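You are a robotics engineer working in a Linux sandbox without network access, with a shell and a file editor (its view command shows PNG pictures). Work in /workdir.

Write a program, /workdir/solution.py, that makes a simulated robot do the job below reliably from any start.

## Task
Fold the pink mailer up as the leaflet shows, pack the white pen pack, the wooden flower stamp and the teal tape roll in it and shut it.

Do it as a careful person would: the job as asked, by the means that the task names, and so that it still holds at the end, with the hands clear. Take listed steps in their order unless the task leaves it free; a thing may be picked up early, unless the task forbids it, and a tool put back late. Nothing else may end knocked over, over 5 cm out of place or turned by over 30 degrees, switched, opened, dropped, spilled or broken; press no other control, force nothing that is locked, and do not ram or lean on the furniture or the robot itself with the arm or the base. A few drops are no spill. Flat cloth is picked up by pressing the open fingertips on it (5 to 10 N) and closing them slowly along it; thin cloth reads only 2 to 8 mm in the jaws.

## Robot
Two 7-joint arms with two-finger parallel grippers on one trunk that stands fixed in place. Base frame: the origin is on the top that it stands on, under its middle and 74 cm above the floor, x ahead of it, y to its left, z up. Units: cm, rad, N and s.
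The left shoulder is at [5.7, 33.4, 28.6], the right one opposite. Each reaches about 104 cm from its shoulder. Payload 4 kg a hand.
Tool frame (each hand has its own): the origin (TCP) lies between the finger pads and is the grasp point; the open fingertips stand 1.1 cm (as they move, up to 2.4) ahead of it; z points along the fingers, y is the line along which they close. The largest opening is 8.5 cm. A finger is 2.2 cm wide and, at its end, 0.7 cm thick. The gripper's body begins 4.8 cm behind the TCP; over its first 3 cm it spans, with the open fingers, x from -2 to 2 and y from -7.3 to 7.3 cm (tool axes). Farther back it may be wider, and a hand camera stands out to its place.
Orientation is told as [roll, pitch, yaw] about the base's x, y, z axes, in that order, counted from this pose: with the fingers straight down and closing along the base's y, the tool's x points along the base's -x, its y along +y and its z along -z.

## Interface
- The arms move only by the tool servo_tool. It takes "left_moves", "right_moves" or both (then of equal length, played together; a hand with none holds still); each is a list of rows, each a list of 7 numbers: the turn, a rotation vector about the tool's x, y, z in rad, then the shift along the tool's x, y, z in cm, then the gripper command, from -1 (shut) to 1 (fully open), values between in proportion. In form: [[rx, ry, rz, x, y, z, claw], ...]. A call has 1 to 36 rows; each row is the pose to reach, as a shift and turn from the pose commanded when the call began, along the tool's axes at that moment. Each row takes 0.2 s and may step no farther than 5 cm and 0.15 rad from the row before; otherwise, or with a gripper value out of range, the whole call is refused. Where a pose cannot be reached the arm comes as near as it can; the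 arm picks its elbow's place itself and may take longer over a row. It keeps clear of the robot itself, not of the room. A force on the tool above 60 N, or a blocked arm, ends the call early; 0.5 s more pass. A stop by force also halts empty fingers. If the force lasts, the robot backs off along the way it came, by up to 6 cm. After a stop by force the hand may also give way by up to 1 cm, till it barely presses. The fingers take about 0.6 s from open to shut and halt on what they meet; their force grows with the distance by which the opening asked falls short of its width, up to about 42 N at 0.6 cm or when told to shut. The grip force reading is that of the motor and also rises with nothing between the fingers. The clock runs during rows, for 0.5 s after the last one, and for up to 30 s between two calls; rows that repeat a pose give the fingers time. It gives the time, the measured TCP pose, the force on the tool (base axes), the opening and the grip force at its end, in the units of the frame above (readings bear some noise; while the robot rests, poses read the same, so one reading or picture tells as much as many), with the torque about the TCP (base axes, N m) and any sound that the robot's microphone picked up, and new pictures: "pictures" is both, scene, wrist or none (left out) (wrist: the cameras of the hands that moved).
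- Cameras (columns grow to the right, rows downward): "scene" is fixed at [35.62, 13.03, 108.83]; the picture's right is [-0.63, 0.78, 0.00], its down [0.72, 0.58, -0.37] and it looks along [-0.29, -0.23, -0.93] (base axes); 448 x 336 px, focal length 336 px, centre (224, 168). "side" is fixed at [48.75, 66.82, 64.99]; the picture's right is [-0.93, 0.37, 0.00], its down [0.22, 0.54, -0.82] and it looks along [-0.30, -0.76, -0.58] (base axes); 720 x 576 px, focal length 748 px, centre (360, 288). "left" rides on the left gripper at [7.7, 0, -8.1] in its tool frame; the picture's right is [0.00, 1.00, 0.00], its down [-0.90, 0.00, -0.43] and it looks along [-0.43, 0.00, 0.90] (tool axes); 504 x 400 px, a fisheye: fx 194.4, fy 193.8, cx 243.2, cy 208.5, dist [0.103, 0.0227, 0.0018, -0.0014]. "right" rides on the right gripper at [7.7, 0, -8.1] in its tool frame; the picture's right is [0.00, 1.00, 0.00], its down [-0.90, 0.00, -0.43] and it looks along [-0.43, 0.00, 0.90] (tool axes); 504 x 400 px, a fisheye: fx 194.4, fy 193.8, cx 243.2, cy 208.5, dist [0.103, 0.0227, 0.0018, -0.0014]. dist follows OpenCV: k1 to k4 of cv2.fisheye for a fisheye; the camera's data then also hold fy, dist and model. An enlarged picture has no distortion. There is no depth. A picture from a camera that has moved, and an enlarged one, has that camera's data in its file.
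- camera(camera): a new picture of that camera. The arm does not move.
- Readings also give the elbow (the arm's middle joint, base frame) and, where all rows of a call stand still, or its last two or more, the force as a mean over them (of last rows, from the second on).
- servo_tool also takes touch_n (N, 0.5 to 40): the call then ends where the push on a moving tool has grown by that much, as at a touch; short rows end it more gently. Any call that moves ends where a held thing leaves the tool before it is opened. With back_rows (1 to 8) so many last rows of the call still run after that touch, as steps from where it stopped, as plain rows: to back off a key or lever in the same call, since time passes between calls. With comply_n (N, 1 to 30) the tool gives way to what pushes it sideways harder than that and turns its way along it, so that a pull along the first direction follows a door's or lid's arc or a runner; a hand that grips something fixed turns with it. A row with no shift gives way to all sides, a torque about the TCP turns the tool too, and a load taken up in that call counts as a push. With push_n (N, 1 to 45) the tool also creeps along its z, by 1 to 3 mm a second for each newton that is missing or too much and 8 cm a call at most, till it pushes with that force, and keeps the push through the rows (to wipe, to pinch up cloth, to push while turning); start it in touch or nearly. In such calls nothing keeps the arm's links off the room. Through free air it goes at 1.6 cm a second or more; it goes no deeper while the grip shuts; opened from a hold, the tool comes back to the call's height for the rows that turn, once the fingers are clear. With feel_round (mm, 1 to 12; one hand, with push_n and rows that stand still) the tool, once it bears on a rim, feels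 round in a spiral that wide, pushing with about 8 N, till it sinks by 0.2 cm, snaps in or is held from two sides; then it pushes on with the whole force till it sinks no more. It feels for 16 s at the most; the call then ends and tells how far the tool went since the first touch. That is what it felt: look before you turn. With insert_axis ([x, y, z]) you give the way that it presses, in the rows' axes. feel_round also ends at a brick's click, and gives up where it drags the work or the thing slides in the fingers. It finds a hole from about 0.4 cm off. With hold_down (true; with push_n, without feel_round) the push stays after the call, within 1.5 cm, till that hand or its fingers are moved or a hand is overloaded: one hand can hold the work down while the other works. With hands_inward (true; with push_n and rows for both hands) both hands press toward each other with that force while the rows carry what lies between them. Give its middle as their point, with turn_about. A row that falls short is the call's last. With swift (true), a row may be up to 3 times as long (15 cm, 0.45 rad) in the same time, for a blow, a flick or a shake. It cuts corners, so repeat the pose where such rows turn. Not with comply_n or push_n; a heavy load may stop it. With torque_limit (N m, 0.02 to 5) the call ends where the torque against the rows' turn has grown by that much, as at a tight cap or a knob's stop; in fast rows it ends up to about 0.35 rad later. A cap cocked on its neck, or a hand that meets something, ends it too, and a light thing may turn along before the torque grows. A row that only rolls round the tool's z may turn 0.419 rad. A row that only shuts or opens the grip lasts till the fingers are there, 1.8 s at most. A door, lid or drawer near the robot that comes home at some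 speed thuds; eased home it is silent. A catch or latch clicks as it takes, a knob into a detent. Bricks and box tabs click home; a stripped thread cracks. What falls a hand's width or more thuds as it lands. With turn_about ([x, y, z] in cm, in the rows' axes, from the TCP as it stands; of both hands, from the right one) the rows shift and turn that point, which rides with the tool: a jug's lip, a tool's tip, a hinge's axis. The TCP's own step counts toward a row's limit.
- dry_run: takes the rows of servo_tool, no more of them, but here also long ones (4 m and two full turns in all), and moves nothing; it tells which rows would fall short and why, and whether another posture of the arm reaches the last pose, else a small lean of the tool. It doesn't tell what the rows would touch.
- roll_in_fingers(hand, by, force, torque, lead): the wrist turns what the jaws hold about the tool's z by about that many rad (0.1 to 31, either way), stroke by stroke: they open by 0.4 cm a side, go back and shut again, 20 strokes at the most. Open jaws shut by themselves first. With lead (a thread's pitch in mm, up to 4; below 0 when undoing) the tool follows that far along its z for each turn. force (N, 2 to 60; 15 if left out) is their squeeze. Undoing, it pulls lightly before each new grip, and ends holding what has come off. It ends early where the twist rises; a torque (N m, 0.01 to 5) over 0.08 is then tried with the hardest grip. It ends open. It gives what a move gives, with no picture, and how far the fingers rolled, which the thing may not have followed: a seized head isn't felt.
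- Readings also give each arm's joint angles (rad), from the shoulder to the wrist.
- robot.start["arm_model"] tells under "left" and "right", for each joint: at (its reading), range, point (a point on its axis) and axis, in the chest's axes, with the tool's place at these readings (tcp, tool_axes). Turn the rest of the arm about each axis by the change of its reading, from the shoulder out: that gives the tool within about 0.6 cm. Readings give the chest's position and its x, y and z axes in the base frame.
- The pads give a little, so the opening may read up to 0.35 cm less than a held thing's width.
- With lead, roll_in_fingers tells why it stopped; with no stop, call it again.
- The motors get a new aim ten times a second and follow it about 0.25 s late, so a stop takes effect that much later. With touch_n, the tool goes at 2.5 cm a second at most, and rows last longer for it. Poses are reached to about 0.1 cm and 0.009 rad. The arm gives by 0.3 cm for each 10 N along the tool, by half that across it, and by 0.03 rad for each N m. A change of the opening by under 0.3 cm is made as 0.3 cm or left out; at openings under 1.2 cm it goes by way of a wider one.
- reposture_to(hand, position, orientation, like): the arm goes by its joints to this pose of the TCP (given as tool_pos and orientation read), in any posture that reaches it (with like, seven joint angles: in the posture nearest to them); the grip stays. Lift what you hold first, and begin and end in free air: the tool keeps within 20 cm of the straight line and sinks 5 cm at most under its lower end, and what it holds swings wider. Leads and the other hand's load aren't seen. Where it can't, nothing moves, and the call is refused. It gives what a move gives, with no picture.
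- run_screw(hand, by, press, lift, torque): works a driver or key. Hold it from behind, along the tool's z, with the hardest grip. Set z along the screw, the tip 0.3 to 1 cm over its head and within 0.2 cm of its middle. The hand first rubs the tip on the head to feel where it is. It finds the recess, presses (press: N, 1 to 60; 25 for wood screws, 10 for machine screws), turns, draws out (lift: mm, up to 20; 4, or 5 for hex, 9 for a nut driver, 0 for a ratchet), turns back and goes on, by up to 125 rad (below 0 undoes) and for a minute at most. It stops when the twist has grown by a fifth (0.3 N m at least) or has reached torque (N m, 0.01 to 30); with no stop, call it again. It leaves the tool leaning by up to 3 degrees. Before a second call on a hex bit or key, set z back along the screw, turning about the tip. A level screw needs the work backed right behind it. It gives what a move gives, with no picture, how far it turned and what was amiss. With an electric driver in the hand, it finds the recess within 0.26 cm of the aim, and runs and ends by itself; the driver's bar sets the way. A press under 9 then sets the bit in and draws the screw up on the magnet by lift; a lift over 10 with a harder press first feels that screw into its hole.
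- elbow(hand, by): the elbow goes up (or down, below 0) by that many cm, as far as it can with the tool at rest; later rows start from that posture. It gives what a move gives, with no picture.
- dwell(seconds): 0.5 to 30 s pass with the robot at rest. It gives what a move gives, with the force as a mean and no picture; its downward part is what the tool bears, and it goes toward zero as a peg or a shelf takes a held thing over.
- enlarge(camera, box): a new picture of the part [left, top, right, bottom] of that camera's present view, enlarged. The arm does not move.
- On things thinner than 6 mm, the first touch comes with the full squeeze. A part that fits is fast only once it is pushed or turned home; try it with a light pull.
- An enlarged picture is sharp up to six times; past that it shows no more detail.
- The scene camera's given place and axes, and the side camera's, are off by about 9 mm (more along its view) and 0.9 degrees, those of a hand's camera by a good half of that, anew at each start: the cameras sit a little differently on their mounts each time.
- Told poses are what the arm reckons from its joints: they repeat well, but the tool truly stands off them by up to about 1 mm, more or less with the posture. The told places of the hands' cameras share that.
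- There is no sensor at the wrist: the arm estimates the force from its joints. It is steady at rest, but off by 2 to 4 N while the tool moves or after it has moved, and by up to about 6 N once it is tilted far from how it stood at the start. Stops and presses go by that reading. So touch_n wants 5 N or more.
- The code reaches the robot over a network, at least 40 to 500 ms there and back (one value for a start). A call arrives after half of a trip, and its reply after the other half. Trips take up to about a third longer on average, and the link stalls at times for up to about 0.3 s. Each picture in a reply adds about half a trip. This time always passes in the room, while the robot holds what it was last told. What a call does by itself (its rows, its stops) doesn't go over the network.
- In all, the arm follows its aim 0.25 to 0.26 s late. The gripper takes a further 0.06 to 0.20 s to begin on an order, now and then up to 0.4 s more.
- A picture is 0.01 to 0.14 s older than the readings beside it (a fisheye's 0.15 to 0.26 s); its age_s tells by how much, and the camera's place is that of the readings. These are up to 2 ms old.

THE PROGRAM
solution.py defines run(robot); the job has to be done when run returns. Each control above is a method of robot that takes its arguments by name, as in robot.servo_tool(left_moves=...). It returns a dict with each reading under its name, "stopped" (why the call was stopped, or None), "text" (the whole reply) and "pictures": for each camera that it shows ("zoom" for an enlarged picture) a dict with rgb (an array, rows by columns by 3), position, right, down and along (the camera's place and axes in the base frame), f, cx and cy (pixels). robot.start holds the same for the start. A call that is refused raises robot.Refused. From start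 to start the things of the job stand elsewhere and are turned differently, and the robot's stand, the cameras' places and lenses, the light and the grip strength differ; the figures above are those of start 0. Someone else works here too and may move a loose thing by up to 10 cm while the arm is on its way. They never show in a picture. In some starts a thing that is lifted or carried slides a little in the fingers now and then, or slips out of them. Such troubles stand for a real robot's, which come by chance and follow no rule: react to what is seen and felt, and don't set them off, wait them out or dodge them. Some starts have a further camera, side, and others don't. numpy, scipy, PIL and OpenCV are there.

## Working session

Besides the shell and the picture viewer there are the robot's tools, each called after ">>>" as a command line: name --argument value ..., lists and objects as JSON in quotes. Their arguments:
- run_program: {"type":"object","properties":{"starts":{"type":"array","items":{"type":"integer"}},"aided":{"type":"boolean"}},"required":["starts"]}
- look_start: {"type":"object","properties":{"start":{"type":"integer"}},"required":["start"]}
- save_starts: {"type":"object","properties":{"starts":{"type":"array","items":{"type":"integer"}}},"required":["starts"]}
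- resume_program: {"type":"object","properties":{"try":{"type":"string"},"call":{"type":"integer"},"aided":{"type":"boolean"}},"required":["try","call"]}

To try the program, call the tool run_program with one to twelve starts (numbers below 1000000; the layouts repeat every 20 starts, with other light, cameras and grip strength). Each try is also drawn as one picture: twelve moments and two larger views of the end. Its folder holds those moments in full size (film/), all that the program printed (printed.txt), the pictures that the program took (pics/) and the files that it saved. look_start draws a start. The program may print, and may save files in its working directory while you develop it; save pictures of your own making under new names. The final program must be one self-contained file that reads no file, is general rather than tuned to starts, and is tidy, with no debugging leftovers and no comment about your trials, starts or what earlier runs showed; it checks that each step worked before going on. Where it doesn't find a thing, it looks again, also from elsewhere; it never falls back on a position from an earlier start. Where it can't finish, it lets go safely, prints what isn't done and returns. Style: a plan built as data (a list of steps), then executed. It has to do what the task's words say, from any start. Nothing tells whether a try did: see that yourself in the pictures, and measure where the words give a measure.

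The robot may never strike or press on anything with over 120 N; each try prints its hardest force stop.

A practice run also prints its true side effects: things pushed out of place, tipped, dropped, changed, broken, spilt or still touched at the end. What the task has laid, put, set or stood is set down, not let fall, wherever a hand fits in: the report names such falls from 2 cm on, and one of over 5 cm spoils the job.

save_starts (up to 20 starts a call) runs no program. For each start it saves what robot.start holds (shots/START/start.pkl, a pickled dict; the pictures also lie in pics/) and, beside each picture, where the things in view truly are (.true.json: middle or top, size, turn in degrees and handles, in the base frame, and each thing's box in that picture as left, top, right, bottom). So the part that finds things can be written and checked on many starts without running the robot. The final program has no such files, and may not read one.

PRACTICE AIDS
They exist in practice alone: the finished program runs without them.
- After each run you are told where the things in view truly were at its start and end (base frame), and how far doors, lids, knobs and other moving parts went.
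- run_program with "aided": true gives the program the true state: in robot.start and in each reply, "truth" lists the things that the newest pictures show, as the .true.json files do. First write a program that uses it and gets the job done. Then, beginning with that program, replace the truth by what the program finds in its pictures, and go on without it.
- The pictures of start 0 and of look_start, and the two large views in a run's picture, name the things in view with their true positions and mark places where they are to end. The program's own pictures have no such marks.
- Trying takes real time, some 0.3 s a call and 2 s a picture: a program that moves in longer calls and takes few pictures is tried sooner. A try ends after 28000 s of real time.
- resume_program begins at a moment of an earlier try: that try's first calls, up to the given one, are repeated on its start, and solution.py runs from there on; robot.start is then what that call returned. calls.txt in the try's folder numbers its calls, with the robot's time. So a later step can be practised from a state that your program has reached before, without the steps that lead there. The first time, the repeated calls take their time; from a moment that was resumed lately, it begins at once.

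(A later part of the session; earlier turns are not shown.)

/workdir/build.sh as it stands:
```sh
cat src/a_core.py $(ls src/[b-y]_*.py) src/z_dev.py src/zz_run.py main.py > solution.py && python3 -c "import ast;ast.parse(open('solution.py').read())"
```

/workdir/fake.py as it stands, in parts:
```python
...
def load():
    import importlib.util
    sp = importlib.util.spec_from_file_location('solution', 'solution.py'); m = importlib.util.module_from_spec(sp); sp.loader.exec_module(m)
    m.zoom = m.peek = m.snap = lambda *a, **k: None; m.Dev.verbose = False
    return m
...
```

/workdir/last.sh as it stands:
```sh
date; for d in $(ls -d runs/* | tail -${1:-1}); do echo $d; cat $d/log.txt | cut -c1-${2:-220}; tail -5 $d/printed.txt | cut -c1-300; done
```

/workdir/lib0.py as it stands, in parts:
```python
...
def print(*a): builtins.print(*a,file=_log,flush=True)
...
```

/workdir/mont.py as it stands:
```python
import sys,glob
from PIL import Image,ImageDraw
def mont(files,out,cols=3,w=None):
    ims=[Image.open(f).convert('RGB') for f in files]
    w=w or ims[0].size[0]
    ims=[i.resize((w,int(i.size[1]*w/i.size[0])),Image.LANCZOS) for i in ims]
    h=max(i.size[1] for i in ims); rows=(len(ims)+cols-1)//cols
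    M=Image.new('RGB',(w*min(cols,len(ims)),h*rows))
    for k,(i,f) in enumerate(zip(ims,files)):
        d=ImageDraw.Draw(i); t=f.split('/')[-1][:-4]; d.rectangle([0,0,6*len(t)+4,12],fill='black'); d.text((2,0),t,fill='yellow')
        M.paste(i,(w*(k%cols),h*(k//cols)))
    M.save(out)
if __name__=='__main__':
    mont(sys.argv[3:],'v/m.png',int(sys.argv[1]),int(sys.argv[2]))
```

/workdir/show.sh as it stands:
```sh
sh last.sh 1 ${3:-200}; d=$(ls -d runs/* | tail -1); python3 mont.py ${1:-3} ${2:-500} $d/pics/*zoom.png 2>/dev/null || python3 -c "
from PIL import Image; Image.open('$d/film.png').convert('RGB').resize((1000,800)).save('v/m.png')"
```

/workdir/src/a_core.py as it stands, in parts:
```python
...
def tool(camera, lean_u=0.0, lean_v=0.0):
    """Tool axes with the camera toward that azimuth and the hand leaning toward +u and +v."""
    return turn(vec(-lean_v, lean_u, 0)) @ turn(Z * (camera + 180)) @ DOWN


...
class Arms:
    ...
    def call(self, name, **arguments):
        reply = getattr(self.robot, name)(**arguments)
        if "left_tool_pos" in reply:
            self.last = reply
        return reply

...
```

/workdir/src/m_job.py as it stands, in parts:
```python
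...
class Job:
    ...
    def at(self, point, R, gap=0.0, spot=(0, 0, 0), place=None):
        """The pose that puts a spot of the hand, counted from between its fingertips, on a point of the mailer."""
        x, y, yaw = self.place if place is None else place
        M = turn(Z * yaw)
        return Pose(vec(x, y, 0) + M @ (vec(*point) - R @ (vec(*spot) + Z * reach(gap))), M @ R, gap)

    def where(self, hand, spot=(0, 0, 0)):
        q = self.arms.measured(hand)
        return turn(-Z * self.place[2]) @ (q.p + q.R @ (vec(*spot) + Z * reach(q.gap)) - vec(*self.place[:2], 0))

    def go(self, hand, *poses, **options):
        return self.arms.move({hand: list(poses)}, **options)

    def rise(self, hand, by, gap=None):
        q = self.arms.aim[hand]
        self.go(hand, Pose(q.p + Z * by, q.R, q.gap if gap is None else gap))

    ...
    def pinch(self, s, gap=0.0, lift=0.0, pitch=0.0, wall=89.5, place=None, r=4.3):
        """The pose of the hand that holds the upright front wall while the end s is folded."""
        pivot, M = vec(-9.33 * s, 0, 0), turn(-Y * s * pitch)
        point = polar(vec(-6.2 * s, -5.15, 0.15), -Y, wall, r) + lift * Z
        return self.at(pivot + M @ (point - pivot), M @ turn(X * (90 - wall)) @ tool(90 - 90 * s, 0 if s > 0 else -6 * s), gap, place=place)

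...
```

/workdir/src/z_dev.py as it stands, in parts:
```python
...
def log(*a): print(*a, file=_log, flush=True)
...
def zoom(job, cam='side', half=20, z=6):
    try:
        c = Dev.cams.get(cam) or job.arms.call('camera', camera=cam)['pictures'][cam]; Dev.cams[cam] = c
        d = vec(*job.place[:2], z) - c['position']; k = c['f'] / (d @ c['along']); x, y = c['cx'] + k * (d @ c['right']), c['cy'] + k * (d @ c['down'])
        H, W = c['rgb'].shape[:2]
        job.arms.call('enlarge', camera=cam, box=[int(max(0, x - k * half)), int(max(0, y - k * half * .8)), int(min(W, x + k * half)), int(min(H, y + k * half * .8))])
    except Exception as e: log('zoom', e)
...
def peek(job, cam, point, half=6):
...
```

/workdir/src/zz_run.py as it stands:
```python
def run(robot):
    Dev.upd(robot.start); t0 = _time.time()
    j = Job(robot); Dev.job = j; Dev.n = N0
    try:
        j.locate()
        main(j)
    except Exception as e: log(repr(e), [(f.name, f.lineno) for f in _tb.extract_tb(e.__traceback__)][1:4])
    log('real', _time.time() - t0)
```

```bash
cd /workdir; ls runs | tail -20; for d in 025 027 036; do echo == $d; tail -32 runs/${d}_*/log.txt | cut -c1-200; done
```

```text
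019_start7
020_start7
021_start7
022_start7
023_start7
024_start7
025_start7
026_start7
027_start7
028_start7
029_start7
030_start7
031_start7
032_start7
033_start7
034_start7
035_start7
036_start7
037_start7
038_start7
== 025
  place [ 23.1  -18.6   68.58]
  place [ 23.1  -18.6   68.58]
#85 224s R(-6.1,-5.2,3.9|5.0) F(2,1,0) d(0.0,0.0,0|0) bw=81 fw=84 lbe=-18 lfe=-16 l=-23 rfe=77
#86 225s R(-6.2,-5.2,3.9|0.3) F(2,1,0) d(-0.1,0.1,-0|0) bw=80 fw=88
#87 228s R(-4.5,-11.4,3.9|0.3) F(2,2,-0) d(0.4,-5.0,12|0) bw=69 l-
#88 230s R(-6.9,-5.2,4.6|0.3) F(4,1,4) d(-0.4,0.0,0|10) bw=70 fw=90 lbe=-16 low=8
#90 233s L(22.9,0.0,2.8|0.0) F(-1,2,-1) d(-0.5,0.0,0|10) 
#91 235s R(-6.2,-5.2,3.9|0.3) F(0,3,4) d(-0.2,0.1,0|0) fw=88 lfe=-17 rbe=76 riw=8 row=13 rwt=8 low-
#92 236s L(17.1,0.0,10.4|0.0) F(0,2,-1) d(-0.2,0.1,0|0) rfe=84 row=48 rwt=11
#93 238s L(12.7,-0.0,11.8|0.0) F(-0,2,-2) d(-0.2,0.1,0|0) rbe=81 rfe=87 riw=6 row=70 rwt=8 lbe-
#96 241s L(15.1,-0.0,9.2|7.3) F(-0,2,0) d(-0.1,0.1,0|0) rbe=82 riw=4 row=72 rwt=7
#97 242s L(8.6,-0.0,7.4|7.4) F(3,3,1) d(-0.1,0.1,0|0) rbe=90 rfe=90 riw=14 row=90 rwt=37
#98 244s L(7.1,0.0,5.8|7.4) F(-0,3,0) d(-0.2,0.1,0|0) riw=12 rwt=67
#100 246s L(7.1,-0.0,5.2|6.5) F(-2,1,1) d(-0.1,-0.0,0|0) rbe=89 rfe=89 row=89 rwt=83
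#101 248s L(7.2,-0.0,4.5|5.6) F(-2,2,1) d(-0.1,-0.0,-0|0) riw=28 rwt=85
#102 249s L(7.5,0.0,3.9|4.5) F(-1,2,2) d(-0.1,-0.0,0|0) riw=44 rwt=87
#104 252s L(7.7,-0.0,3.6|3.8) F(-1,3,2) d(-0.1,-0.0,-0|0) bw=69 riw=53 row=88 rwt=88
#105 253s L(8.1,-0.0,3.4|2.9) F(-2,2,2) d(0.0,0.0,-0|0) riw=66 row=89
#106 255s L(8.4,-0.0,3.2|2.2) F(-2,1,0) d(0.0,0.0,-0|0) riw=75
#107 256s L(8.5,-0.0,3.2|1.9) F(-4,0,2) d(0.0,0.0,-0|0) riw=80 rwt=87
#108 258s L(8.7,-0.0,3.3|1.8) F(-4,2,4) d(0.0,0.0,-0|0) riw=89 rwt=80
#110 260s L(8.7,-0.0,3.3|1.7) F(-4,1,4) d(0.0,0.0,-0|0) riw=90
#111 262s L(8.6,-0.0,3.5|4.1) F(-1,2,0) d(-0.1,-0.0,-0|0) riw=82 row=88 rwt=73
#112 263s L(9.0,-0.0,11.2|4.1) F(0,-1,1) d(-0.1,0.1,-0|0) rbe=76 rfe=84 riw=52 row=50 rwt=52
real 165.35063362121582
== 027
  place [ 28.   -20.1   79.76]
#105 253s L(8.0,-0.0,2.9|3.0) F(-1,2,4) d(0.0,0.0,0|0) bw=69 fw=88 lfe=-17 rbe=89 rfe=89 riw=66 row=89 rwt=88
#106 254s L(8.1,0.0,2.2|2.7) F(-1,-0,1) d(0.0,0.0,0|0) riw=74
#107 256s L(8.2,0.0,1.4|2.7) F(1,2,6) d(0.0,0.0,0|0) rbe=90 riw=77 row=90
#110 259s L(8.5,0.0,1.3|1.9) F(-1,3,4) d(0.0,0.0,0|0) rbe=89 riw=95 row=89 rwt=76
#111 260s L(9.0,0.0,1.3|0.9) F(-1,2,5) d(0.0,0.0,0|0) rbe=90 rfe=90 riw=110 row=90 rwt=70
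#112 263s L(9.0,0.0,1.3|0.9) F(-1,1,6) R(-6.1,-5.3,3.8|0.3) F(-1,-0,4) d(0.0,0.0,0|0) riw=109 rwt=71
#115 266s L(9.0,0.0,1.5|4.0) F(-2,1,1) d(0.0,0.0,0|0) rbe=89 riw=107 rwt=72
#116 268s L(8.9,-0.0,9.3|4.0) F(-1,1,-2) d(0.0,0.0,0|0) 
real 74.25794720649719
== 036
#69 203s L(27.5,-0.6,3.3|0.0) F(-3,2,1) d(-0.1,0.1,0|1) 
#70 204s R(-7.1,-5.1,5.0|0.3) F(5,-2,5) d(-0.7,0.1,0|6) bw=86 fw=89 low=3 lwt=3 l=2
#71 206s L(23.0,-0.6,2.8|0.0) F(6,2,1) d(-1.4,0.1,0|3) bw=84 fw=86 riw=11 rwt=11 low- lwt- rfe-
#72 207s R(-6.9,-5.1,4.5|0.3) F(-13,-1,4) d(-1.0,0.1,0|1) bw=83 fw=89 riw=13 rwt=12
#73 210s L(15.1,-0.6,9.2|7.4) F(0,3,-0) d(-0.3,0.0,0|1) bw=81 fw=88 rbe=78 rfe=84 riw=21 row=47 rwt=39 l-
#74 212s L(7.1,-0.7,5.7|7.4) F(1,0,1) d(-0.3,0.0,0|1) bw=78 fw=89 l=2 rbe=86 rfe=88 riw=22 row=79 rwt=71 lbe-
#75 213s L(6.9,-0.7,5.0|6.3) F(0,2,1) d(-0.3,0.0,0|1) rbe=89 rfe=89 riw=23 row=87 rwt=80 l-
#76 214s L(7.2,-0.7,4.2|5.2) F(-0,2,2) d(-0.3,0.0,0|0) lbe=-15 riw=48 row=88 rwt=76
#77 216s L(7.6,-0.7,3.7|3.9) F(-1,2,3) d(-0.3,0.0,-0|1) riw=67
#78 217s L(8.0,-0.7,2.9|3.0) F(-2,3,3) d(-0.3,-0.1,-0|1) riw=85 row=89 rwt=74
#79 218s L(8.1,-0.7,1.2|2.7) F(-1,1,1) d(-0.3,-0.1,-0|1) fw=88 riw=96 rwt=71
#80 220s L(8.5,-0.7,1.2|1.9) F(-3,0,-0) d(-0.3,-0.1,-0|1) riw=103 row=90 rwt=70
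#81 221s L(8.8,-0.7,1.2|1.0) F(-5,-0,-0) d(-0.2,-0.0,-0|1) rbe=90 rfe=90 riw=111 rwt=69
#82 223s L(8.9,-0.6,1.3|3.0) F(-3,1,2) d(-0.3,0.0,-0|1) bw=79 rbe=89 rfe=89 riw=107 rwt=66
#83 224s L(9.0,-0.6,9.3|3.0) F(-0,1,-1) d(-0.2,0.1,-0|1) fw=89 rbe=80 rfe=86 riw=63 row=58 rwt=43 lbe-
#84 227s L(7.8,-1.0,7.9|0.0) F(0,4,22) d(-0.3,0.0,-0|0) bw=78 rbe=90 riw=74 row=53 rwt=41
#85 229s L(20.0,-6.1,14.1|0.0) F(-1,1,-2) d(-0.3,0.0,-0|1) bw=79 fw=88 lbe=-15 rfe=85 riw=60 rwt=42 rbe- row-
#88 232s L(32.3,1.6,19.7|0.0) F(-1,-1,0) d(-0.3,0.0,-0|1) rwt-
#89 236s R(7.7,-4.9,4.5|0.3) F(0,1,1) d(11.5,2.0,20|2) rfe=84
#90 238s R(-6.2,-5.1,4.6|4.0) F(0,-0,1) d(-0.2,2.4,-2|0) bw=78 fw=52 rfe=81
#91 239s R(-6.2,-5.1,11.6|4.0) F(1,-1,-2) d(-0.2,2.4,-2|0) bw=79 fw=51 rwt=42
#92 241s R(-26.5,-11.5,17.8|4.0) F(1,-1,-0) d(-0.2,2.4,-2|0) rbe=77 row=48 bw- fw- lbe-
#93 246s rep right 0.06 
  place [25.7  -8.6  98.03]
#95 249s L(6.2,-5.3,4.5|5.0) F(-1,1,0) d(0.0,0.0,0|0) bw=79 fw=50 row=46
#96 251s L(6.2,-5.3,4.4|0.0) F(-1,1,0) d(0.0,0.0,0|0) 
#98 257s R(-6.6,-1.6,1.1|0.0) F(3,1,2) d(7.7,3.0,-17|2) bw=77 fw=48 lfe=6 row=47
#99 262s L(6.2,-5.3,4.4|0.0) F(-1,1,1) R(-6.6,-1.6,1.1|0.0) F(3,1,2) d(7.7,3.0,-17|2) 
#100 264s R(-14.0,-1.9,2.0|0.0) F(3,1,2) d(7.3,3.0,-17|0) fw=47 lfe-
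#102 268s R(-15.1,8.8,1.1|0.0) F(4,1,4) d(7.3,3.0,-17|0)  >> right hand out of reach, approached as far as the arm can: row 4 (row 4: joint 4 at its end (1 is at the shoulder); short by 2.6 c
Failed('out of reach') [('main', 516), ('ear', 363), ('go', 221)]
real 297.159277677536
```

```bash
cd /workdir; cat fake.py; cat k1.py; python3 -c "
import json
t=json.load(open('shots/7/pics/000_side.true.json'))
for th in (t['things'] if isinstance(t,dict) else t): print(json.dumps(th)[:420])
"
```

```text
"""Kinematic stand-in for the robot: reach, joint limits and clearances."""
import pickle, sys, json, glob, traceback, numpy as np, cv2
from scipy.spatial.transform import Rotation
DOWN = np.diag([-1., 1, -1])
rod = lambda v: cv2.Rodrigues(np.asarray(v, float))[0]
def line(a, b, r, name, step=1.5):
    a, b = np.array(a, float), np.array(b, float); n = int(np.linalg.norm(b - a) / step) + 1
    return [(name, a + (b - a) * t, r) for t in np.linspace(0, 1, n + 1)]
FIX = line((0,0,0),(0,0,2),5,'polebase') + line((-8,0,8),(3.5,0,8),2.6,'plate') + line((-.8,0,9),(-14,0,75),2.5,'pole',3)
class Fake:
    class Refused(Exception): pass
    def __init__(s, n, margin=1.0):
        st = pickle.load(open(f'shots/{n}/start.pkl', 'rb')); s.model = st['arm_model']; s.chest = np.array(st['chest position'])
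        s.truth = {}
        for f in glob.glob(f'shots/{n}/pics/*.true.json'):
            t = json.load(open(f)); t = t['things'] if isinstance(t, dict) else t
            s.truth.update({x['name']: x for x in t})
        s.q = {h: np.array(st[h + '_joint angles']) for h in ('left', 'right')}; s.gap = {h: 8.5 for h in s.q}; s.t = 0; s.margin = margin
        s.cmd = {h: s.fk(h, s.q[h])[:2] for h in s.q}; s.start = {**st, **s.reply()}; s.notes = {}; s.diag = n % 20 in (2, 12, 15, 18); s.calls = 0; s.extra = None
    def fk(s, h, q):
        m = s.model[h]; R, t = np.eye(3), s.chest.copy(); P, A = [], []
        for p, a, d in zip(np.array(m['point']), np.array(m['axis']), q - m['at']):
            P.append(R @ p + t); A.append(R @ a); r = rod(a * d); t = t + R @ (p - r @ p); R = R @ r
        return R @ m['tcp'] + t, R @ np.array(m['tool_axes']).T, np.array(P), np.array(A)
    def ik(s, h, p, R, q):
        lim = np.array(s.model[h]['range'])
        for _ in range(25):
            p0, R0, P, A = s.fk(h, q); e = np.r_[(p - p0) / 30, Rotation.from_matrix(R @ R0.T).as_rotvec()]
            if np.abs(e).max() < 3e-4: break
            J = np.vstack([np.cross(A, p0 - P).T / 30, A.T]); d = J.T @ np.linalg.solve(J @ J.T + 1e-4 * np.eye(6), e)
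            stuck = ((q <= lim[:, 0]) & (d < 0)) | ((q >= lim[:, 1]) & (d > 0))
            if stuck.any(): J[:, stuck] = 0; d = J.T @ np.linalg.solve(J @ J.T + 1e-3 * np.eye(6), e)
            q = np.clip(q + d * min(1, .2 / np.abs(d).max()), lim[:, 0], lim[:, 1])
        return q, np.abs(e).max() * 30
    def balls(s, h):
        p, R, P, A = s.fk(h, s.q[h]); g = s.gap[h] / 2; tip = np.interp(s.gap[h], [0, 4, 8.5], [2.4, 2.2, 1.1]); L = []
        for k in (1, -1):
            L += line((0, k * (g + .3), tip - .8), (0, k * (g + 1.2), -2.5), .9, 'finger') + line((0, k * (g * .7 + 1.8), -2.8), (0, k * (4.7 + g * .25), -6.2), 1.6, 'knuckle')
        L += line((0, 0, -8.3), (0, 0, -12), 3.75, 'body') + line((0, 0, -14), (0, 0, -31), 4.5, 'body', 2.5) + [('camera', np.array([8.2, 0, -10.1]), 2.1), ('box', np.array([-3.3, 0, -10.6]), 2.)] + line((6.3, -3, -18), (6.3, 3, -18), 2.2, 'white')
        L = [(n, p + R @ c, r) for n, c, r in L]
        return L + line(P[5], P[3], 4.5, 'forearm', 3) + line(P[3], P[1], 4.7, 'upper', 3)
    def note(s, key, v):
        st = [f for f in traceback.extract_stack() if f.filename.endswith('solution.py') and f.name not in ('run', 'main', 'go', 'move', 'call', '_dev_call', '_dev_move', 'g', 'travel', 'go_home', 'rise', 'slide', 'hold', 'release', '<lambda>', 'execute', 'attempt')]
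        k = (' '.join(f'{f.name}:{f.lineno}' for f in st[-2:]), key)
        if k not in s.notes or v < s.notes[k][0]: s.notes[k] = (v, s.t)
    def check(s, moved):
        B = {h: s.balls(h) for h in s.q}
        def pair(a, b, ta, tb):
            d = np.linalg.norm(np.array([x[1] for x in a])[:, None] - np.array([x[1] for x in b]), axis=2) - np.array([x[2] for x in a])[:, None] - np.array([x[2] for x in b])
            i, k = np.unravel_index(d.argmin(), d.shape)
            if d[i, k] < s.margin: s.note(f'{ta}.{a[i][0]}~{tb}.{b[k][0]}', d[i, k])
        pair(B['left'], B['right'], 'L', 'R')
        for h in moved:
            H = h[0].upper(); pair(B[h], FIX, H, '')
            hand = [b for b in B[h] if b[0] not in ('forearm', 'upper')]
            pair(hand, line((6, 33, 0), (6, 33, 28), 4.8, 'base', 3) + line((6, -33, 0), (6, -33, 28), 4.8, 'base', 3) + [b for b in B[h] if b[0] == 'upper'], H, '')
            lim = np.array(s.model[h]['range']); room = np.degrees(np.minimum(s.q[h] - lim[:, 0], lim[:, 1] - s.q[h]))
            for i in np.flatnonzero(room < [8, 8, 8, 1.5, 8, 5, 8]): s.note(f'{H} joint{i + 1}', room[i])
            bd = s.truth['order board']; M = rod([0, 0, -np.radians(bd['yaw'])])
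            for n, c, r in hand:
                on = c[0] < (49 + .81 * c[1] if s.diag else 38)
                if n != 'finger' and on and c[2] - r < .5: s.note(f'{H}.{n}~table', c[2] - r)
                e = np.abs(M @ (c - np.r_[bd['centre'][:2], 0])) - np.r_[np.array(bd['size'][:2]) / 2 - 1.5, 2.8]; d = np.linalg.norm(np.maximum(e, 0)) - r
                if d < .5 and not getattr(s, 'picking', False): s.note(f'{H}.{n}~board', d)
            if s.extra: s.extra(s, H, hand)
    def reply(s, text=''):
        r = {'time_s': s.t, 'stopped': None, 'text': text, 'truth': list(s.truth.values()), 'chest position': s.chest}
        for h in s.q:
            p, R, P, A = s.fk(h, s.q[h])
            r.update({h + '_tool_pos': p, h + '_orientation': Rotation.from_matrix(R @ DOWN).as_euler('xyz'), h + '_gripper_width': s.gap[h], h + '_wrist_force': [0, 0, 0], h + '_elbow': P[3], h + '_joint angles': s.q[h], h + '_grip_force': 0})
        return r
    def servo_tool(s, **kw):
        hands = [h for h in s.q if h + '_moves' in kw]; c0 = dict(s.cmd); s.calls += 1
        for i in range(len(kw[hands[0] + '_moves'])):
            for h in hands:
                row = np.array(kw[h + '_moves'][i]); p, R = c0[h]; s.cmd[h] = (p + R @ row[3:6], R @ rod(row[:3])); s.gap[h] = (row[6] + 1) * 4.25
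                s.q[h], e = s.ik(h, *s.cmd[h], s.q[h])
                if e > .2: s.note(f'{h} REACH', -e)
            s.t += .2; s.check(hands)
        s.t += 1.0
        return s.reply()
    def reposture_to(s, hand, position, orientation, like):
        s.cmd[hand] = (np.array(position), Rotation.from_euler('xyz', orientation).as_matrix() @ DOWN)
        s.q[hand], e = s.ik(hand, *s.cmd[hand], np.array(like)); s.t += 9; s.check([hand]); s.note(f'{hand} reposture', 0)
        if e > .2: s.note(f'{hand} REACH', -e)
        return s.reply()
    def dwell(s, seconds): s.t += seconds + .5; return s.reply()
    def camera(s, **k): return s.reply()
def load():
    import importlib.util
    sp = importlib.util.spec_from_file_location('solution', 'solution.py'); m = importlib.util.module_from_spec(sp); sp.loader.exec_module(m)
    m.zoom = m.peek = m.snap = lambda *a, **k: None; m.Dev.verbose = False
    return m
def trial(m, n, fn, quiet=False, place=None):
    r = Fake(n); m.Dev.upd(r.start); j = m.Job(r); m.Dev.job = j; j.place = m.Dev.box() if place is None else np.array(place, float); j.locate = lambda *a, **k: None
    fn(j)
    if not quiet:
        print(f'start {n}: {r.t:.0f}s {r.calls} calls')
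        for (w, k), (v, t) in r.notes.items(): print(f'  {t:4.0f} {w} {k} {v:.1f}')
    return r
from fake import *
m=load()
def f(j):
    j.arms.go_home("right",m.tool(0)); j.arms.go_home("left",m.tool(0)); j.start_front(); j.take_front(); j.crease_back(); j.back_wall(); j.front_wall()
    j.ear(1, -1); j.ear(1, 1); j.nudge_lid(1); j.side_wall(1); j.swap(); j.ear(-1, -1); j.ear(-1, 1); j.side_wall(-1)
trial(m,7,f)
{"name": "pink mailer", "centre": [22.4, -19.7, 0.2], "size": [18.6, 10.3, 0.3], "yaw": 72.0, "tilt": 0, "foot_top_z": [0.0, 0.3], "box": [351, 248, 441, 331]}
{"name": "white pen pack", "centre": [9.0, 14.7, 1.8], "size": [4.4, 14.8, 1.7], "yaw": 95.0, "tilt": 0, "foot_top_z": [0.9, 2.6], "box": [502, 419, 648, 482]}
{"name": "pink mailer inside", "top": [22.0, -19.5, 0.3], "size": [14.2, 7.6], "yaw": 72.0}
{"name": "wooden flower stamp", "centre": [21.9, 14.0, 1.8], "size": [3.8, 5.0, 1.8], "yaw": -175.0, "tilt": 0, "foot_top_z": [0.9, 2.7], "box": [433, 431, 482, 481]}
{"name": "teal tape roll", "centre": [29.3, 18.2, 1.7], "size": [4.4, 4.4, 1.6], "yaw": 95.0, "tilt": 0, "foot_top_z": [0.9, 2.5], "box": [374, 473, 418, 518]}
{"name": "pink mailer right inner wall", "centre": [28.6, 0.2, 0.2], "handles": [[29.5, 3.0, 0.2]], "moves": "turns", "axis": [0.95, -0.3, 0.0], "pivot": [27.6, -3.2, 0.2], "now": 0.0, "shut_open": [90.0, 0.0], "box": [334, 361, 419, 411]}
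{"name": "pink mailer right wall top", "centre": [27.5, -3.5, 0.2], "moves": "turns", "axis": [0.95, -0.3, 0.0], "pivot": [27.4, -3.8, 0.2], "now": 0.0, "shut_open": [90.0, 0.0], "box": [343, 358, 420, 370]}
{"name": "pink mailer front wall", "centre": [30.7, -22.3, 0.2], "moves": "turns", "axis": [-0.3, -0.95, 0.0], "pivot": [27.3, -21.2, 0.2], "now": -0.0, "shut_open": [90.0, 0.0], "box": [300, 245, 374, 322]}
{"name": "pink mailer right front ear", "centre": [34.0, -11.5, 0.2], "handles": [[34.1, -9.8, 0.2]], "moves": "turns", "axis": [0.95, -0.3, 0.0], "pivot": [33.5, -13.8, 0.2], "now": -0.0, "shut_open": [90.0, 0.0], "box": [299, 315, 350, 343]}
{"name": "pink mailer right outer wall", "centre": [26.3, -7.3, 0.2], "moves": "turns", "axis": [0.95, -0.3, 0.0], "pivot": [25.2, -10.8, 0.2], "now": -0.0, "shut_open": [90.0, 0.0], "box": [340, 322, 428, 368]}
{"name": "pink mailer left front ear", "centre": [27.2, -33.0, 0.2], "handles": [[26.4, -34.5, 0.2]], "moves": "turns", "axis": [-0.95, 0.3, 0.0], "pivot": [28.1, -30.9, 0.2], "now": -0.0, "shut_open": [90.0, 0.0], "box": [329, 230, 376, 249]}
{"name": "order board", "centre": [17.0, 15.5, 0.5], "size": [13.0, 33.0, 0.9], "yaw": 95.0, "tilt": 0, "foot_top_z": [0.0, 0.9], "box": [342, 402, 665, 554]}
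{"name": "pink mailer right back ear", "centre": [17.5, -6.3, 0.2], "handles": [[18.4, -4.8, 0.2]], "moves": "turns", "axis": [0.95, -0.3, 0.0], "pivot": [16.6, -8.4, 0.2], "now": 0.0, "shut_open": [90.0, 0.0], "box": [427, 329, 481, 358]}
{"name": "pink mailer left outer wall", "centre": [18.4, -32.1, 0.2], "moves": "turns", "axis": [-0.95, 0.3, 0.0], "pivot": [19.5, -28.6, 0.2], "now": -0.0, "shut_open": [90.0, 0.0], "box": [374, 224, 445, 255]}
{"name": "pink mailer left wall top", "centre": [17.2, -35.9, 0.2], "moves": "turns", "axis": [-0.95, 0.3, 0.0], "pivot": [17.4, -35.5, 0.2], "now": 0.0, "shut_open": [90.0, 0.0], "box": [383, 222, 443, 230]}
```

```bash
cd /workdir; cat > main.py <<'E'
N0 = 79
def main(j):
    s=1; hand='left'
    def astride(lv, gap, z, v=1.5):
        return j.at((s * 9.2, v, z), tool(270, 0, lv), gap, (0, -s * gap / 2, 0))
    j.go(hand, astride(0,2.6,3.5,0), astride(-32,2.6,3.5))
    j.go(hand, astride(-32,2.6,0.6), touch_n=7, step=0.25)
    z=j.where(hand)[2]; log('touch', z)
    peek(j,'right',(7.5,0,4),8)
    j.go(hand, astride(-32,2.6,z+0.6))
    j.go(hand, astride(-32,1.9,z+0.6))
    j.go(hand, astride(-32,1.0,z+0.6)._replace(gap=0.8)); log(j.arms.last['left_grip_force'])
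    q=j.arms.aim[hand]
    j.go(hand, *[q]*5, push_n=25, insert_axis=list(map(float,-q.R[2])))
    peek(j,'right',(7.5,0,4),8)
    j.go(hand, astride(-32,3,z+0.3))
    j.rise(hand, 8)
    zoom(j)
E
sh build.sh
```

```text
(no output)
```

>>> resume_program --try "036_start7" --call 79 --aided true

```text
start 7: the program ran to its end; ended at 237 s after 14 calls; force stops 0; side effects: mailer front is still touched; picture: runs/039_start7/film.png
truly, at the start (base frame, cm): pink mailer middle [22.4, -19.7, 0.2], turned 72.0 degrees; white pen pack middle [9.0, 14.7, 1.8], turned 95.0 degrees; pink mailer inside top [22.0, -19.5, 0.3], turned 72.0 degrees; wooden flower stamp middle [21.9, 14.0, 1.8], turned -175.0 degrees; teal tape roll middle [29.3, 18.2, 1.7], turned 95.0 degrees; pink mailer right inner wall middle [28.6, 0.2, 0.2], turned to 0.0 degrees (shut 90.0, open 0.0); pink mailer right wall top middle [27.5, -3.5, 0.2], turned to 0.0 degrees (shut 90.0, open 0.0); pink mailer front wall middle [30.7, -22.3, 0.2], turned to -0.0 degrees (shut 90.0, open 0.0); pink mailer right front ear middle [34.0, -11.5, 0.2], turned to -0.0 degrees (shut 90.0, open 0.0); pink mailer right outer wall middle [26.3, -7.3, 0.2], turned to -0.0 degrees (shut 90.0, open 0.0); pink mailer left front ear middle [27.2, -33.0, 0.2], turned to -0.0 degrees (shut 90.0, open 0.0); order board middle [17.0, 15.5, 0.5], turned 95.0 degrees; pink mailer right back ear middle [17.5, -6.3, 0.2], turned to 0.0 degrees (shut 90.0, open 0.0); pink mailer left outer wall middle [18.4, -32.1, 0.2], turned to -0.0 degrees (shut 90.0, open 0.0); pink mailer left wall top middle [17.2, -35.9, 0.2], turned to 0.0 degrees (shut 90.0, open 0.0)
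truly, at the end (base frame, cm): pink mailer middle [28.0, -20.2, 0.5], turned 79.0 degrees; white pen pack middle [9.0, 14.7, 1.8], turned 95.0 degrees; pink mailer inside top [27.6, -20.1, 0.7], turned 79.0 degrees; wooden flower stamp middle [21.9, 14.0, 1.8], turned -175.0 degrees; teal tape roll middle [29.3, 18.2, 1.7], turned 95.0 degrees; pink mailer right inner wall middle [29.9, -10.1, 8.6], turned to 66.5 degrees (shut 90.0, open 0.0); pink mailer left front ear middle [31.1, -32.3, 3.6], turned to 0.2 degrees (shut 90.0, open 0.0); pink mailer front wall middle [33.1, -21.3, 4.2], turned to 88.2 degrees (shut 90.0, open 0.0); pink mailer right lid wing middle [22.6, -8.6, 13.0], turned to 0.2 degrees (shut 90.0, open 0.0); pink mailer right wall top middle [30.5, -6.8, 7.2], turned to 42.0 degrees (shut 90.0, open 0.0); pink mailer right back ear middle [26.2, -10.3, 4.8], turned to 77.8 degrees (shut 90.0, open 0.0); pink mailer right front ear middle [32.6, -11.8, 4.5], turned to 84.8 degrees (shut 90.0, open 0.0); pink mailer right outer wall middle [30.1, -8.9, 3.9], turned to 51.3 degrees (shut 90.0, open 0.0); pink mailer lid middle [20.6, -19.3, 12.6], turned to 0.3 degrees (shut 90.0, open 0.0); pink mailer left outer wall middle [25.6, -32.9, 0.2], turned to 2.4 degrees (shut 90.0, open 0.0); pink mailer back wall middle [22.2, -19.2, 4.1], turned to 79.2 degrees (shut 90.0, open 0.0)
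truly, parts that move: pink mailer right inner wall turns from 90 (shut) to 0 (open) degrees: 0 at the start, 0 to 114.9 on the way, 66.5 at the end; pink mailer right wall top turns from 90 (shut) to 0 (open) degrees: 0 at the start, 0 to 71.2 on the way, 42 at the end; pink mailer front wall turns from 90 (shut) to 0 (open) degrees: -0 at the start, -0 to 88.5 on the way, 88.2 at the end; pink mailer right front ear turns from 90 (shut) to 0 (open) degrees: -0 at the start, -0 to 90.3 on the way, 84.8 at the end; pink mailer right outer wall turns from 90 (shut) to 0 (open) degrees: -0 at the start, -0 to 90.3 on the way, 51.3 at the end; pink mailer left front ear turns from 90 (shut) to 0 (open) degrees: -0 at the start, -0 to 0.2 on the way, 0.2 at the end; pink mailer right back ear turns from 90 (shut) to 0 (open) degrees: 0 at the start, 0 to 93.1 on the way, 77.8 at the end; pink mailer left outer wall turns from 90 (shut) to 0 (open) degrees: -0 at the start, -0 to 2.4 on the way, 2.4 at the end
```

```bash
cd /workdir; sh show.sh 3 500
```

```text
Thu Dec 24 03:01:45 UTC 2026
runs/039_start7
  place [ 28.   -20.3   79.76]
#80 221s L(8.0,1.5,3.6|2.5) F(2,-2,2) d(-0.2,0.3,1|1) bw=79 fw=88 rbe=93 rfe=90 riw=91 row=90 rwt=69
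#81 223s L(8.0,1.4,2.9|2.5) F(1,-3,-0) d(-0.3,0.3,0|0) lbe=-15 riw=94 >> stopped in row 5 (left hand): the force on the tool changed by as much as was asked; the commanded pose now lies on the row's l
touch 2.916863828397168
#84 226s L(7.9,1.6,3.5|2.6) F(3,-2,-3) d(-0.3,0.4,0|1) riw=93 rwt=68 lbe-
#85 227s L(8.2,1.6,3.5|1.9) F(1,-2,-1) d(-0.3,0.4,1|0) lbe=-15 rbe=92 riw=100 rwt=69
#86 229s L(8.7,1.5,3.5|1.0) F(1,-0,-1) d(-0.3,0.3,0|0) rbe=90 riw=111
7.9
#87 231s L(8.6,1.4,2.3|1.0) F(7,0,20) d(-0.3,0.2,0|0) riw=115 rwt=65
#90 234s L(7.8,1.5,2.5|3.0) F(6,-3,4) d(-0.4,0.3,0|0) rbe=91 riw=99 rwt=63
#91 235s L(7.6,1.8,10.2|3.0) F(-0,2,-1) d(0.1,0.0,-0|2) low=2 rbe=78 rfe=85 riw=66 row=52 rwt=42 lbe-
real 56.42841696739197
```

View /workdir/v/m.png

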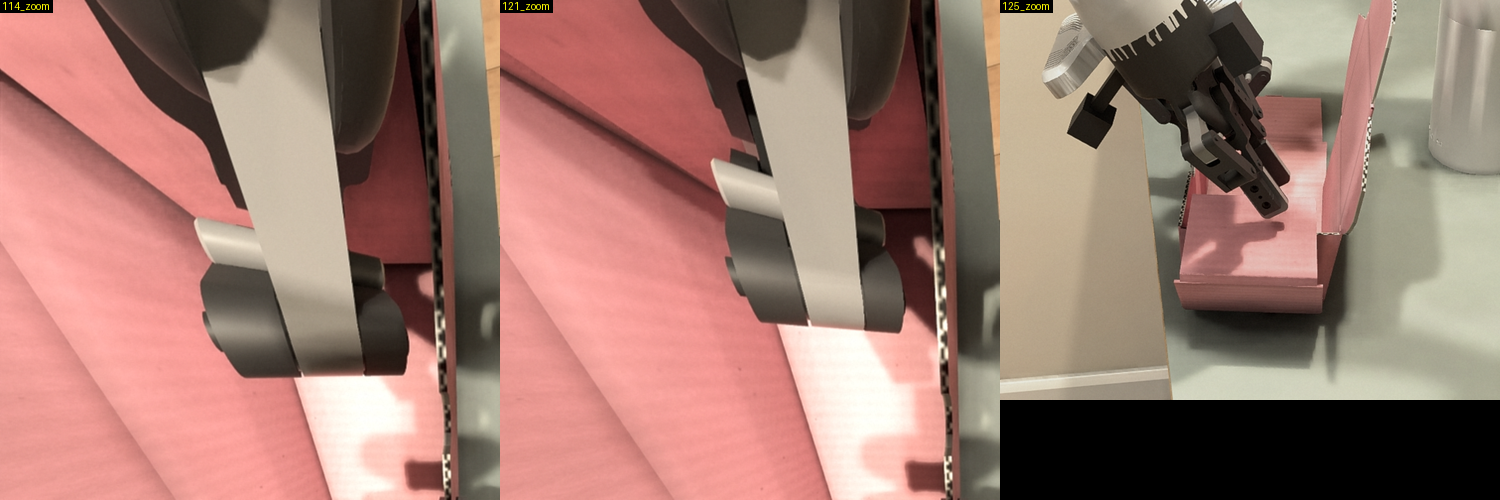

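```bash
cd /workdir; cat > main.py <<'E'
N0 = 79
def main(j):
    s=1; hand='left'
    def astride(lv, gap, z, v=2.8):
        return j.at((s * 9.2, v, z), tool(270, 0, lv), gap, (0, -s * gap / 2, 0))
    def own(): j.arms.call('enlarge', camera='left', box=[133,200,353,400])
    own()
    j.go('right', j.pinch(1, lift=-0.35))
    j.go(hand, astride(0,2.6,2.8,0), astride(-22,2.6,2.8))
    j.go(hand, astride(-22,1.9,2.6))
    j.go(hand, astride(-22,1.0,2.6)._replace(gap=1.0)); log(j.arms.last['left_grip_force'], j.arms.last['left_gripper_width'])
    own()
    for z in (2.1,1.7,1.3,0.9):
        j.go(hand, astride(-22,1.0,z))
    own()
    j.go(hand, astride(-22,1.4,0.9))
    own()
    j.go(hand, astride(-22,3,2))
    j.rise(hand, 8)
E
sh build.sh
```

```text
(no output)
```

>>> resume_program --try "036_start7" --call 79 --aided true

```text
start 7: the program ran to its end; ended at 239 s after 16 calls; force stops 0; side effects: mailer front is still touched; picture: runs/040_start7/film.png
truly, at the start (base frame, cm): pink mailer middle [22.4, -19.7, 0.2], turned 72.0 degrees; white pen pack middle [9.0, 14.7, 1.8], turned 95.0 degrees; pink mailer inside top [22.0, -19.5, 0.3], turned 72.0 degrees; wooden flower stamp middle [21.9, 14.0, 1.8], turned -175.0 degrees; teal tape roll middle [29.3, 18.2, 1.7], turned 95.0 degrees; pink mailer right inner wall middle [28.6, 0.2, 0.2], turned to 0.0 degrees (shut 90.0, open 0.0); pink mailer right wall top middle [27.5, -3.5, 0.2], turned to 0.0 degrees (shut 90.0, open 0.0); pink mailer front wall middle [30.7, -22.3, 0.2], turned to -0.0 degrees (shut 90.0, open 0.0); pink mailer right front ear middle [34.0, -11.5, 0.2], turned to -0.0 degrees (shut 90.0, open 0.0); pink mailer right outer wall middle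 [26.3, -7.3, 0.2], turned to -0.0 degrees (shut 90.0, open 0.0); pink mailer left front ear middle [27.2, -33.0, 0.2], turned to -0.0 degrees (shut 90.0, open 0.0); order board middle [17.0, 15.5, 0.5], turned 95.0 degrees; pink mailer right back ear middle [17.5, -6.3, 0.2], turned to 0.0 degrees (shut 90.0, open 0.0); pink mailer left outer wall middle [18.4, -32.1, 0.2], turned to -0.0 degrees (shut 90.0, open 0.0); pink mailer left wall top middle [17.2, -35.9, 0.2], turned to 0.0 degrees (shut 90.0, open 0.0)
truly, at the end (base frame, cm): pink mailer middle [27.8, -20.4, 0.6], turned 80.0 degrees; white pen pack middle [9.0, 14.7, 1.8], turned 95.0 degrees; pink mailer inside top [27.4, -20.3, 0.7], turned 80.0 degrees; wooden flower stamp middle [21.9, 14.0, 1.8], turned -175.0 degrees; teal tape roll middle [29.3, 18.2, 1.7], turned 95.0 degrees; pink mailer right inner wall middle [29.5, -10.4, 8.6], turned to 68.2 degrees (shut 90.0, open 0.0); pink mailer left front ear middle [31.0, -32.5, 3.6], turned to 0.2 degrees (shut 90.0, open 0.0); pink mailer right lid wing middle [22.3, -8.9, 13.1], turned to 0.2 degrees (shut 90.0, open 0.0); pink mailer front wall middle [32.9, -21.4, 4.2], turned to 88.7 degrees (shut 90.0, open 0.0); pink mailer right back ear middle [25.8, -10.6, 4.9], turned to 78.0 degrees (shut 90.0, open 0.0); pink mailer right wall top middle [30.1, -7.0, 7.3], turned to 42.0 degrees (shut 90.0, open 0.0); pink mailer right front ear middle [32.2, -12.0, 4.5], turned to 85.3 degrees (shut 90.0, open 0.0); pink mailer right outer wall middle [29.8, -9.0, 4.0], turned to 51.3 degrees (shut 90.0, open 0.0); pink mailer lid middle [20.4, -19.7, 12.7], turned to 0.2 degrees (shut 90.0, open 0.0); pink mailer left outer wall middle [25.6,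 -33.2, 0.2], turned to 2.6 degrees (shut 90.0, open 0.0); pink mailer back wall middle [22.0, -19.5, 4.2], turned to 79.3 degrees (shut 90.0, open 0.0)
truly, parts that move: pink mailer right inner wall turns from 90 (shut) to 0 (open) degrees: 0 at the start, 0 to 115.4 on the way, 68.2 at the end; pink mailer right wall top turns from 90 (shut) to 0 (open) degrees: 0 at the start, 0 to 71.2 on the way, 42 at the end; pink mailer front wall turns from 90 (shut) to 0 (open) degrees: -0 at the start, -0 to 89.1 on the way, 88.7 at the end; pink mailer right front ear turns from 90 (shut) to 0 (open) degrees: -0 at the start, -0 to 90.2 on the way, 85.3 at the end; pink mailer right outer wall turns from 90 (shut) to 0 (open) degrees: -0 at the start, -0 to 90.4 on the way, 51.3 at the end; pink mailer left front ear turns from 90 (shut) to 0 (open) degrees: -0 at the start, -0 to 0.2 on the way, 0.2 at the end; pink mailer right back ear turns from 90 (shut) to 0 (open) degrees: 0 at the start, 0 to 90.6 on the way, 78 at the end; pink mailer left outer wall turns from 90 (shut) to 0 (open) degrees: -0 at the start, -0 to 2.6 on the way, 2.6 at the end
```

```bash
cd /workdir; sh show.sh 2 600
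```

```text
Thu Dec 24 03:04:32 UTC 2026
runs/040_start7
  place [ 28.   -20.3   79.76]
#81 220s R(-6.1,-5.2,4.2|0.3) F(3,0,7) d(-0.1,-0.0,0|0) bw=78 fw=89 lbe=-15 rbe=89 rfe=89 riw=97 row=89 rwt=71
#82 222s L(7.9,2.8,2.9|2.7) F(-1,-3,0) d(-0.3,0.1,0|0) bw=79 riw=93 rwt=70 lbe-
#83 224s L(8.2,2.8,2.6|1.9) F(-2,-2,1) d(-0.3,0.1,0|0) riw=100
#84 225s L(8.7,2.8,2.5|1.0) F(-4,-3,1) d(-0.2,0.2,0|0) rbe=90 rfe=90 riw=110 row=90 rwt=69
3.1 1.04
#86 228s L(8.7,2.8,2.1|1.0) F(-2,-1,1) d(-0.2,0.2,0|0) lbe=-15 riw=114 rwt=66 >> stopped in row 1 (left hand): the held thing left the tool; the commanded pose is now the measured one
#87 229s L(8.7,2.8,2.2|1.0) F(-1,-1,0) d(-0.2,0.2,0|0) rwt=65
#88 230s L(8.7,2.8,1.8|1.0) F(-1,-1,2) d(-0.3,0.1,0|0) riw=115 rwt=64
#89 231s L(8.7,2.7,1.6|1.0) F(-0,0,6) d(-0.3,0.1,0|0) 
#90 232s L(8.7,2.7,1.5|1.0) F(2,0,12) d(-0.3,0.1,0|0) rwt=65
#92 235s L(8.5,2.7,1.5|1.4) F(4,2,12) d(-0.3,0.1,0|0) bw=80 rbe=91 riw=110 rwt=66
#94 237s L(7.7,2.8,2.0|3.0) F(2,-1,-1) d(-0.3,0.1,0|0) rbe=90 riw=100 rwt=62 lbe-
#95 239s L(7.8,2.8,9.9|3.0) F(-2,-1,0) d(-0.1,0.2,0|3) bw=79 low=3 rbe=78 rfe=85 riw=68 row=51 rwt=42
real 57.59820008277893
```

View /workdir/v/m.png

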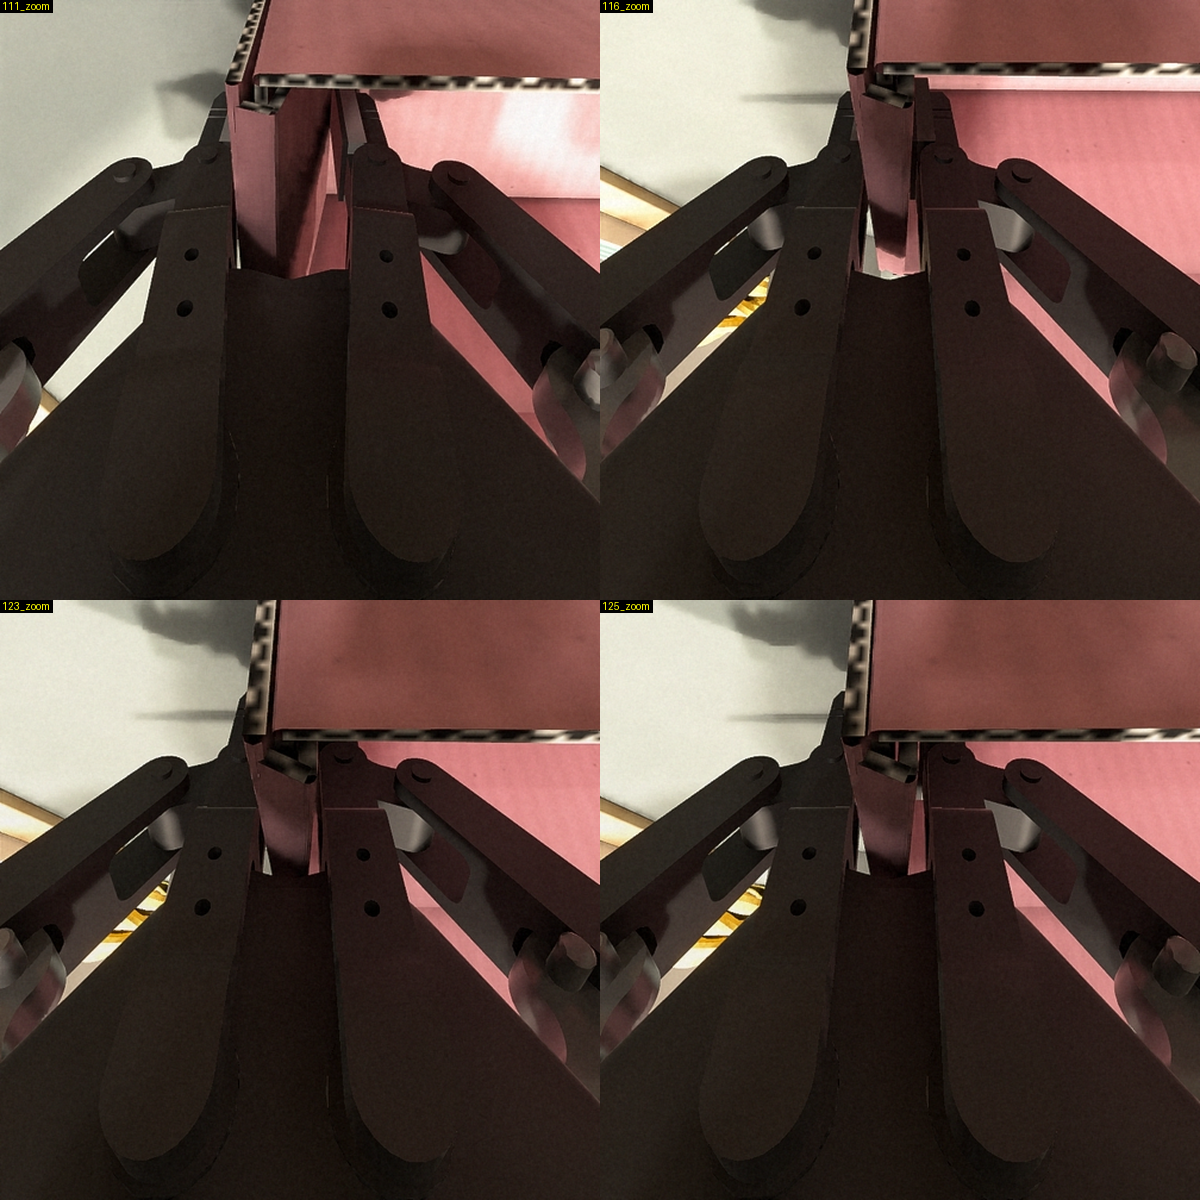

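```bash
cd /workdir; sed -n 44,58p runs/031_start7/calls.txt | cut -c1-120; grep -n "^#4[4-9]\|^#5[0-6]" runs/031_start7/log.txt | cut -c1-160; head -16 runs/036_start7/log.txt | cut -c1-170
```

```text
44 127.2 s dwell
45 131.4 s servo_tool
46 132.5 s servo_tool
47 134.2 s servo_tool
48 136.0 s servo_tool
49 146.3 s reposture_to
50 147.9 s servo_tool
51 153.6 s reposture_to
52 155.6 s servo_tool
53 157.0 s servo_tool
54 158.6 s servo_tool
55 162.2 s servo_tool
9:#44 127s L(-0.1,1.1,2.8|0.0) F(2,13,12) R(1.0,-3.4,1.0|8.5) F(-0,4,25) d(0.0,-0.1,0|0) bw=148 lbe=-32 l=-23 rbe=-32
10:#45 131s L(22.0,10.6,15.5|0.0) F(-1,0,-0) d(0.0,-0.1,0|0) bw=87 lbe=-15 rbe=-15 l-
11:#46 132s R(1.0,-3.3,2.7|8.5) F(2,4,2) d(0.0,-0.1,0|0) 
12:#47 134s R(-2.0,-14.0,8.0|8.5) F(3,6,1) d(0.0,-0.1,0|0) lbe-
14:#48 136s L(31.6,2.7,19.6|0.0) F(-1,1,-0) d(0.0,0.0,0|0) lbe=-15 rbe-
15:#49 146s rep left 0.07 
16:#51 154s rep right 0.01 
17:#53 157s R(-6.2,-8.8,2.5|3.2) F(2,5,0) d(0.0,0.0,0|0) 
18:#54 159s R(-6.2,-8.8,2.4|0.3) F(1,4,2) d(-0.1,-0.1,0|0) bw=84 fw=32
19:#55 162s R(-6.2,-5.3,4.4|0.3) F(-1,1,3) d(-0.1,0.1,0|0) bw=81 fw=87 >> right hand out of reach, approached as far as the arm can: row 12 (row 12: joint 4 at 
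  place [ 23.2 -18.6  68.9]
#55 162s R(-4.0,-14.8,2.5|0.3) F(-0,6,3) d(0.4,-5.1,10|1) bw=82 fw=31 lbe=-15
#56 165s R(-6.2,-5.1,4.5|0.3) F(4,-1,3) d(-0.1,0.1,0|1) bw=80 fw=88
#58 171s L(6.6,-1.7,1.1|0.0) F(2,3,-0) d(-0.2,0.1,0|1) rbe=-15 rfe=140
#59 176s L(6.6,-1.7,1.1|0.0) F(1,3,-0) R(-6.2,-5.1,4.5|0.3) F(-0,-1,5) d(-0.2,0.1,0|1) 
#60 179s L(14.0,-2.1,2.0|0.0) F(-2,2,-2) d(-0.1,0.1,0|1) rfe=82
#62 184s L(6.6,1.4,1.1|0.0) F(1,2,-2) d(-0.2,0.2,0|1) bw=85 rbe=132
#63 189s L(6.5,1.4,1.1|0.0) F(1,1,-1) R(-6.2,-5.1,4.5|0.3) F(1,0,4) d(-0.2,0.2,0|1) rbe=133
#64 191s L(14.1,1.9,2.0|0.0) F(-3,3,-1) d(-0.2,0.2,0|1) bw=84 rbe=77
#65 194s L(7.9,11.0,13.9|0.0) F(-1,1,-1) d(-0.2,0.2,0|1) rfe-
#66 196s L(7.5,5.2,13.9|0.0) F(1,4,0) d(-0.2,0.1,0|1) bw=93 fw=89 l=6
#67 198s L(7.5,6.9,13.9|0.0) F(-2,1,-0) d(-0.2,0.2,0|1) bw=88 fw=88 l=3
#68 200s L(13.0,-0.1,18.5|0.0) F(-1,2,-1) d(-0.1,0.1,0|1) bw=87 rfe=82 rbe-
#69 203s L(27.5,-0.6,3.3|0.0) F(-3,2,1) d(-0.1,0.1,0|1) 
#70 204s R(-7.1,-5.1,5.0|0.3) F(5,-2,5) d(-0.7,0.1,0|6) bw=86 fw=89 low=3 lwt=3 l=2
#71 206s L(23.0,-0.6,2.8|0.0) F(6,2,1) d(-1.4,0.1,0|3) bw=84 fw=86 riw=11 rwt=11 low- lwt- rfe-
```

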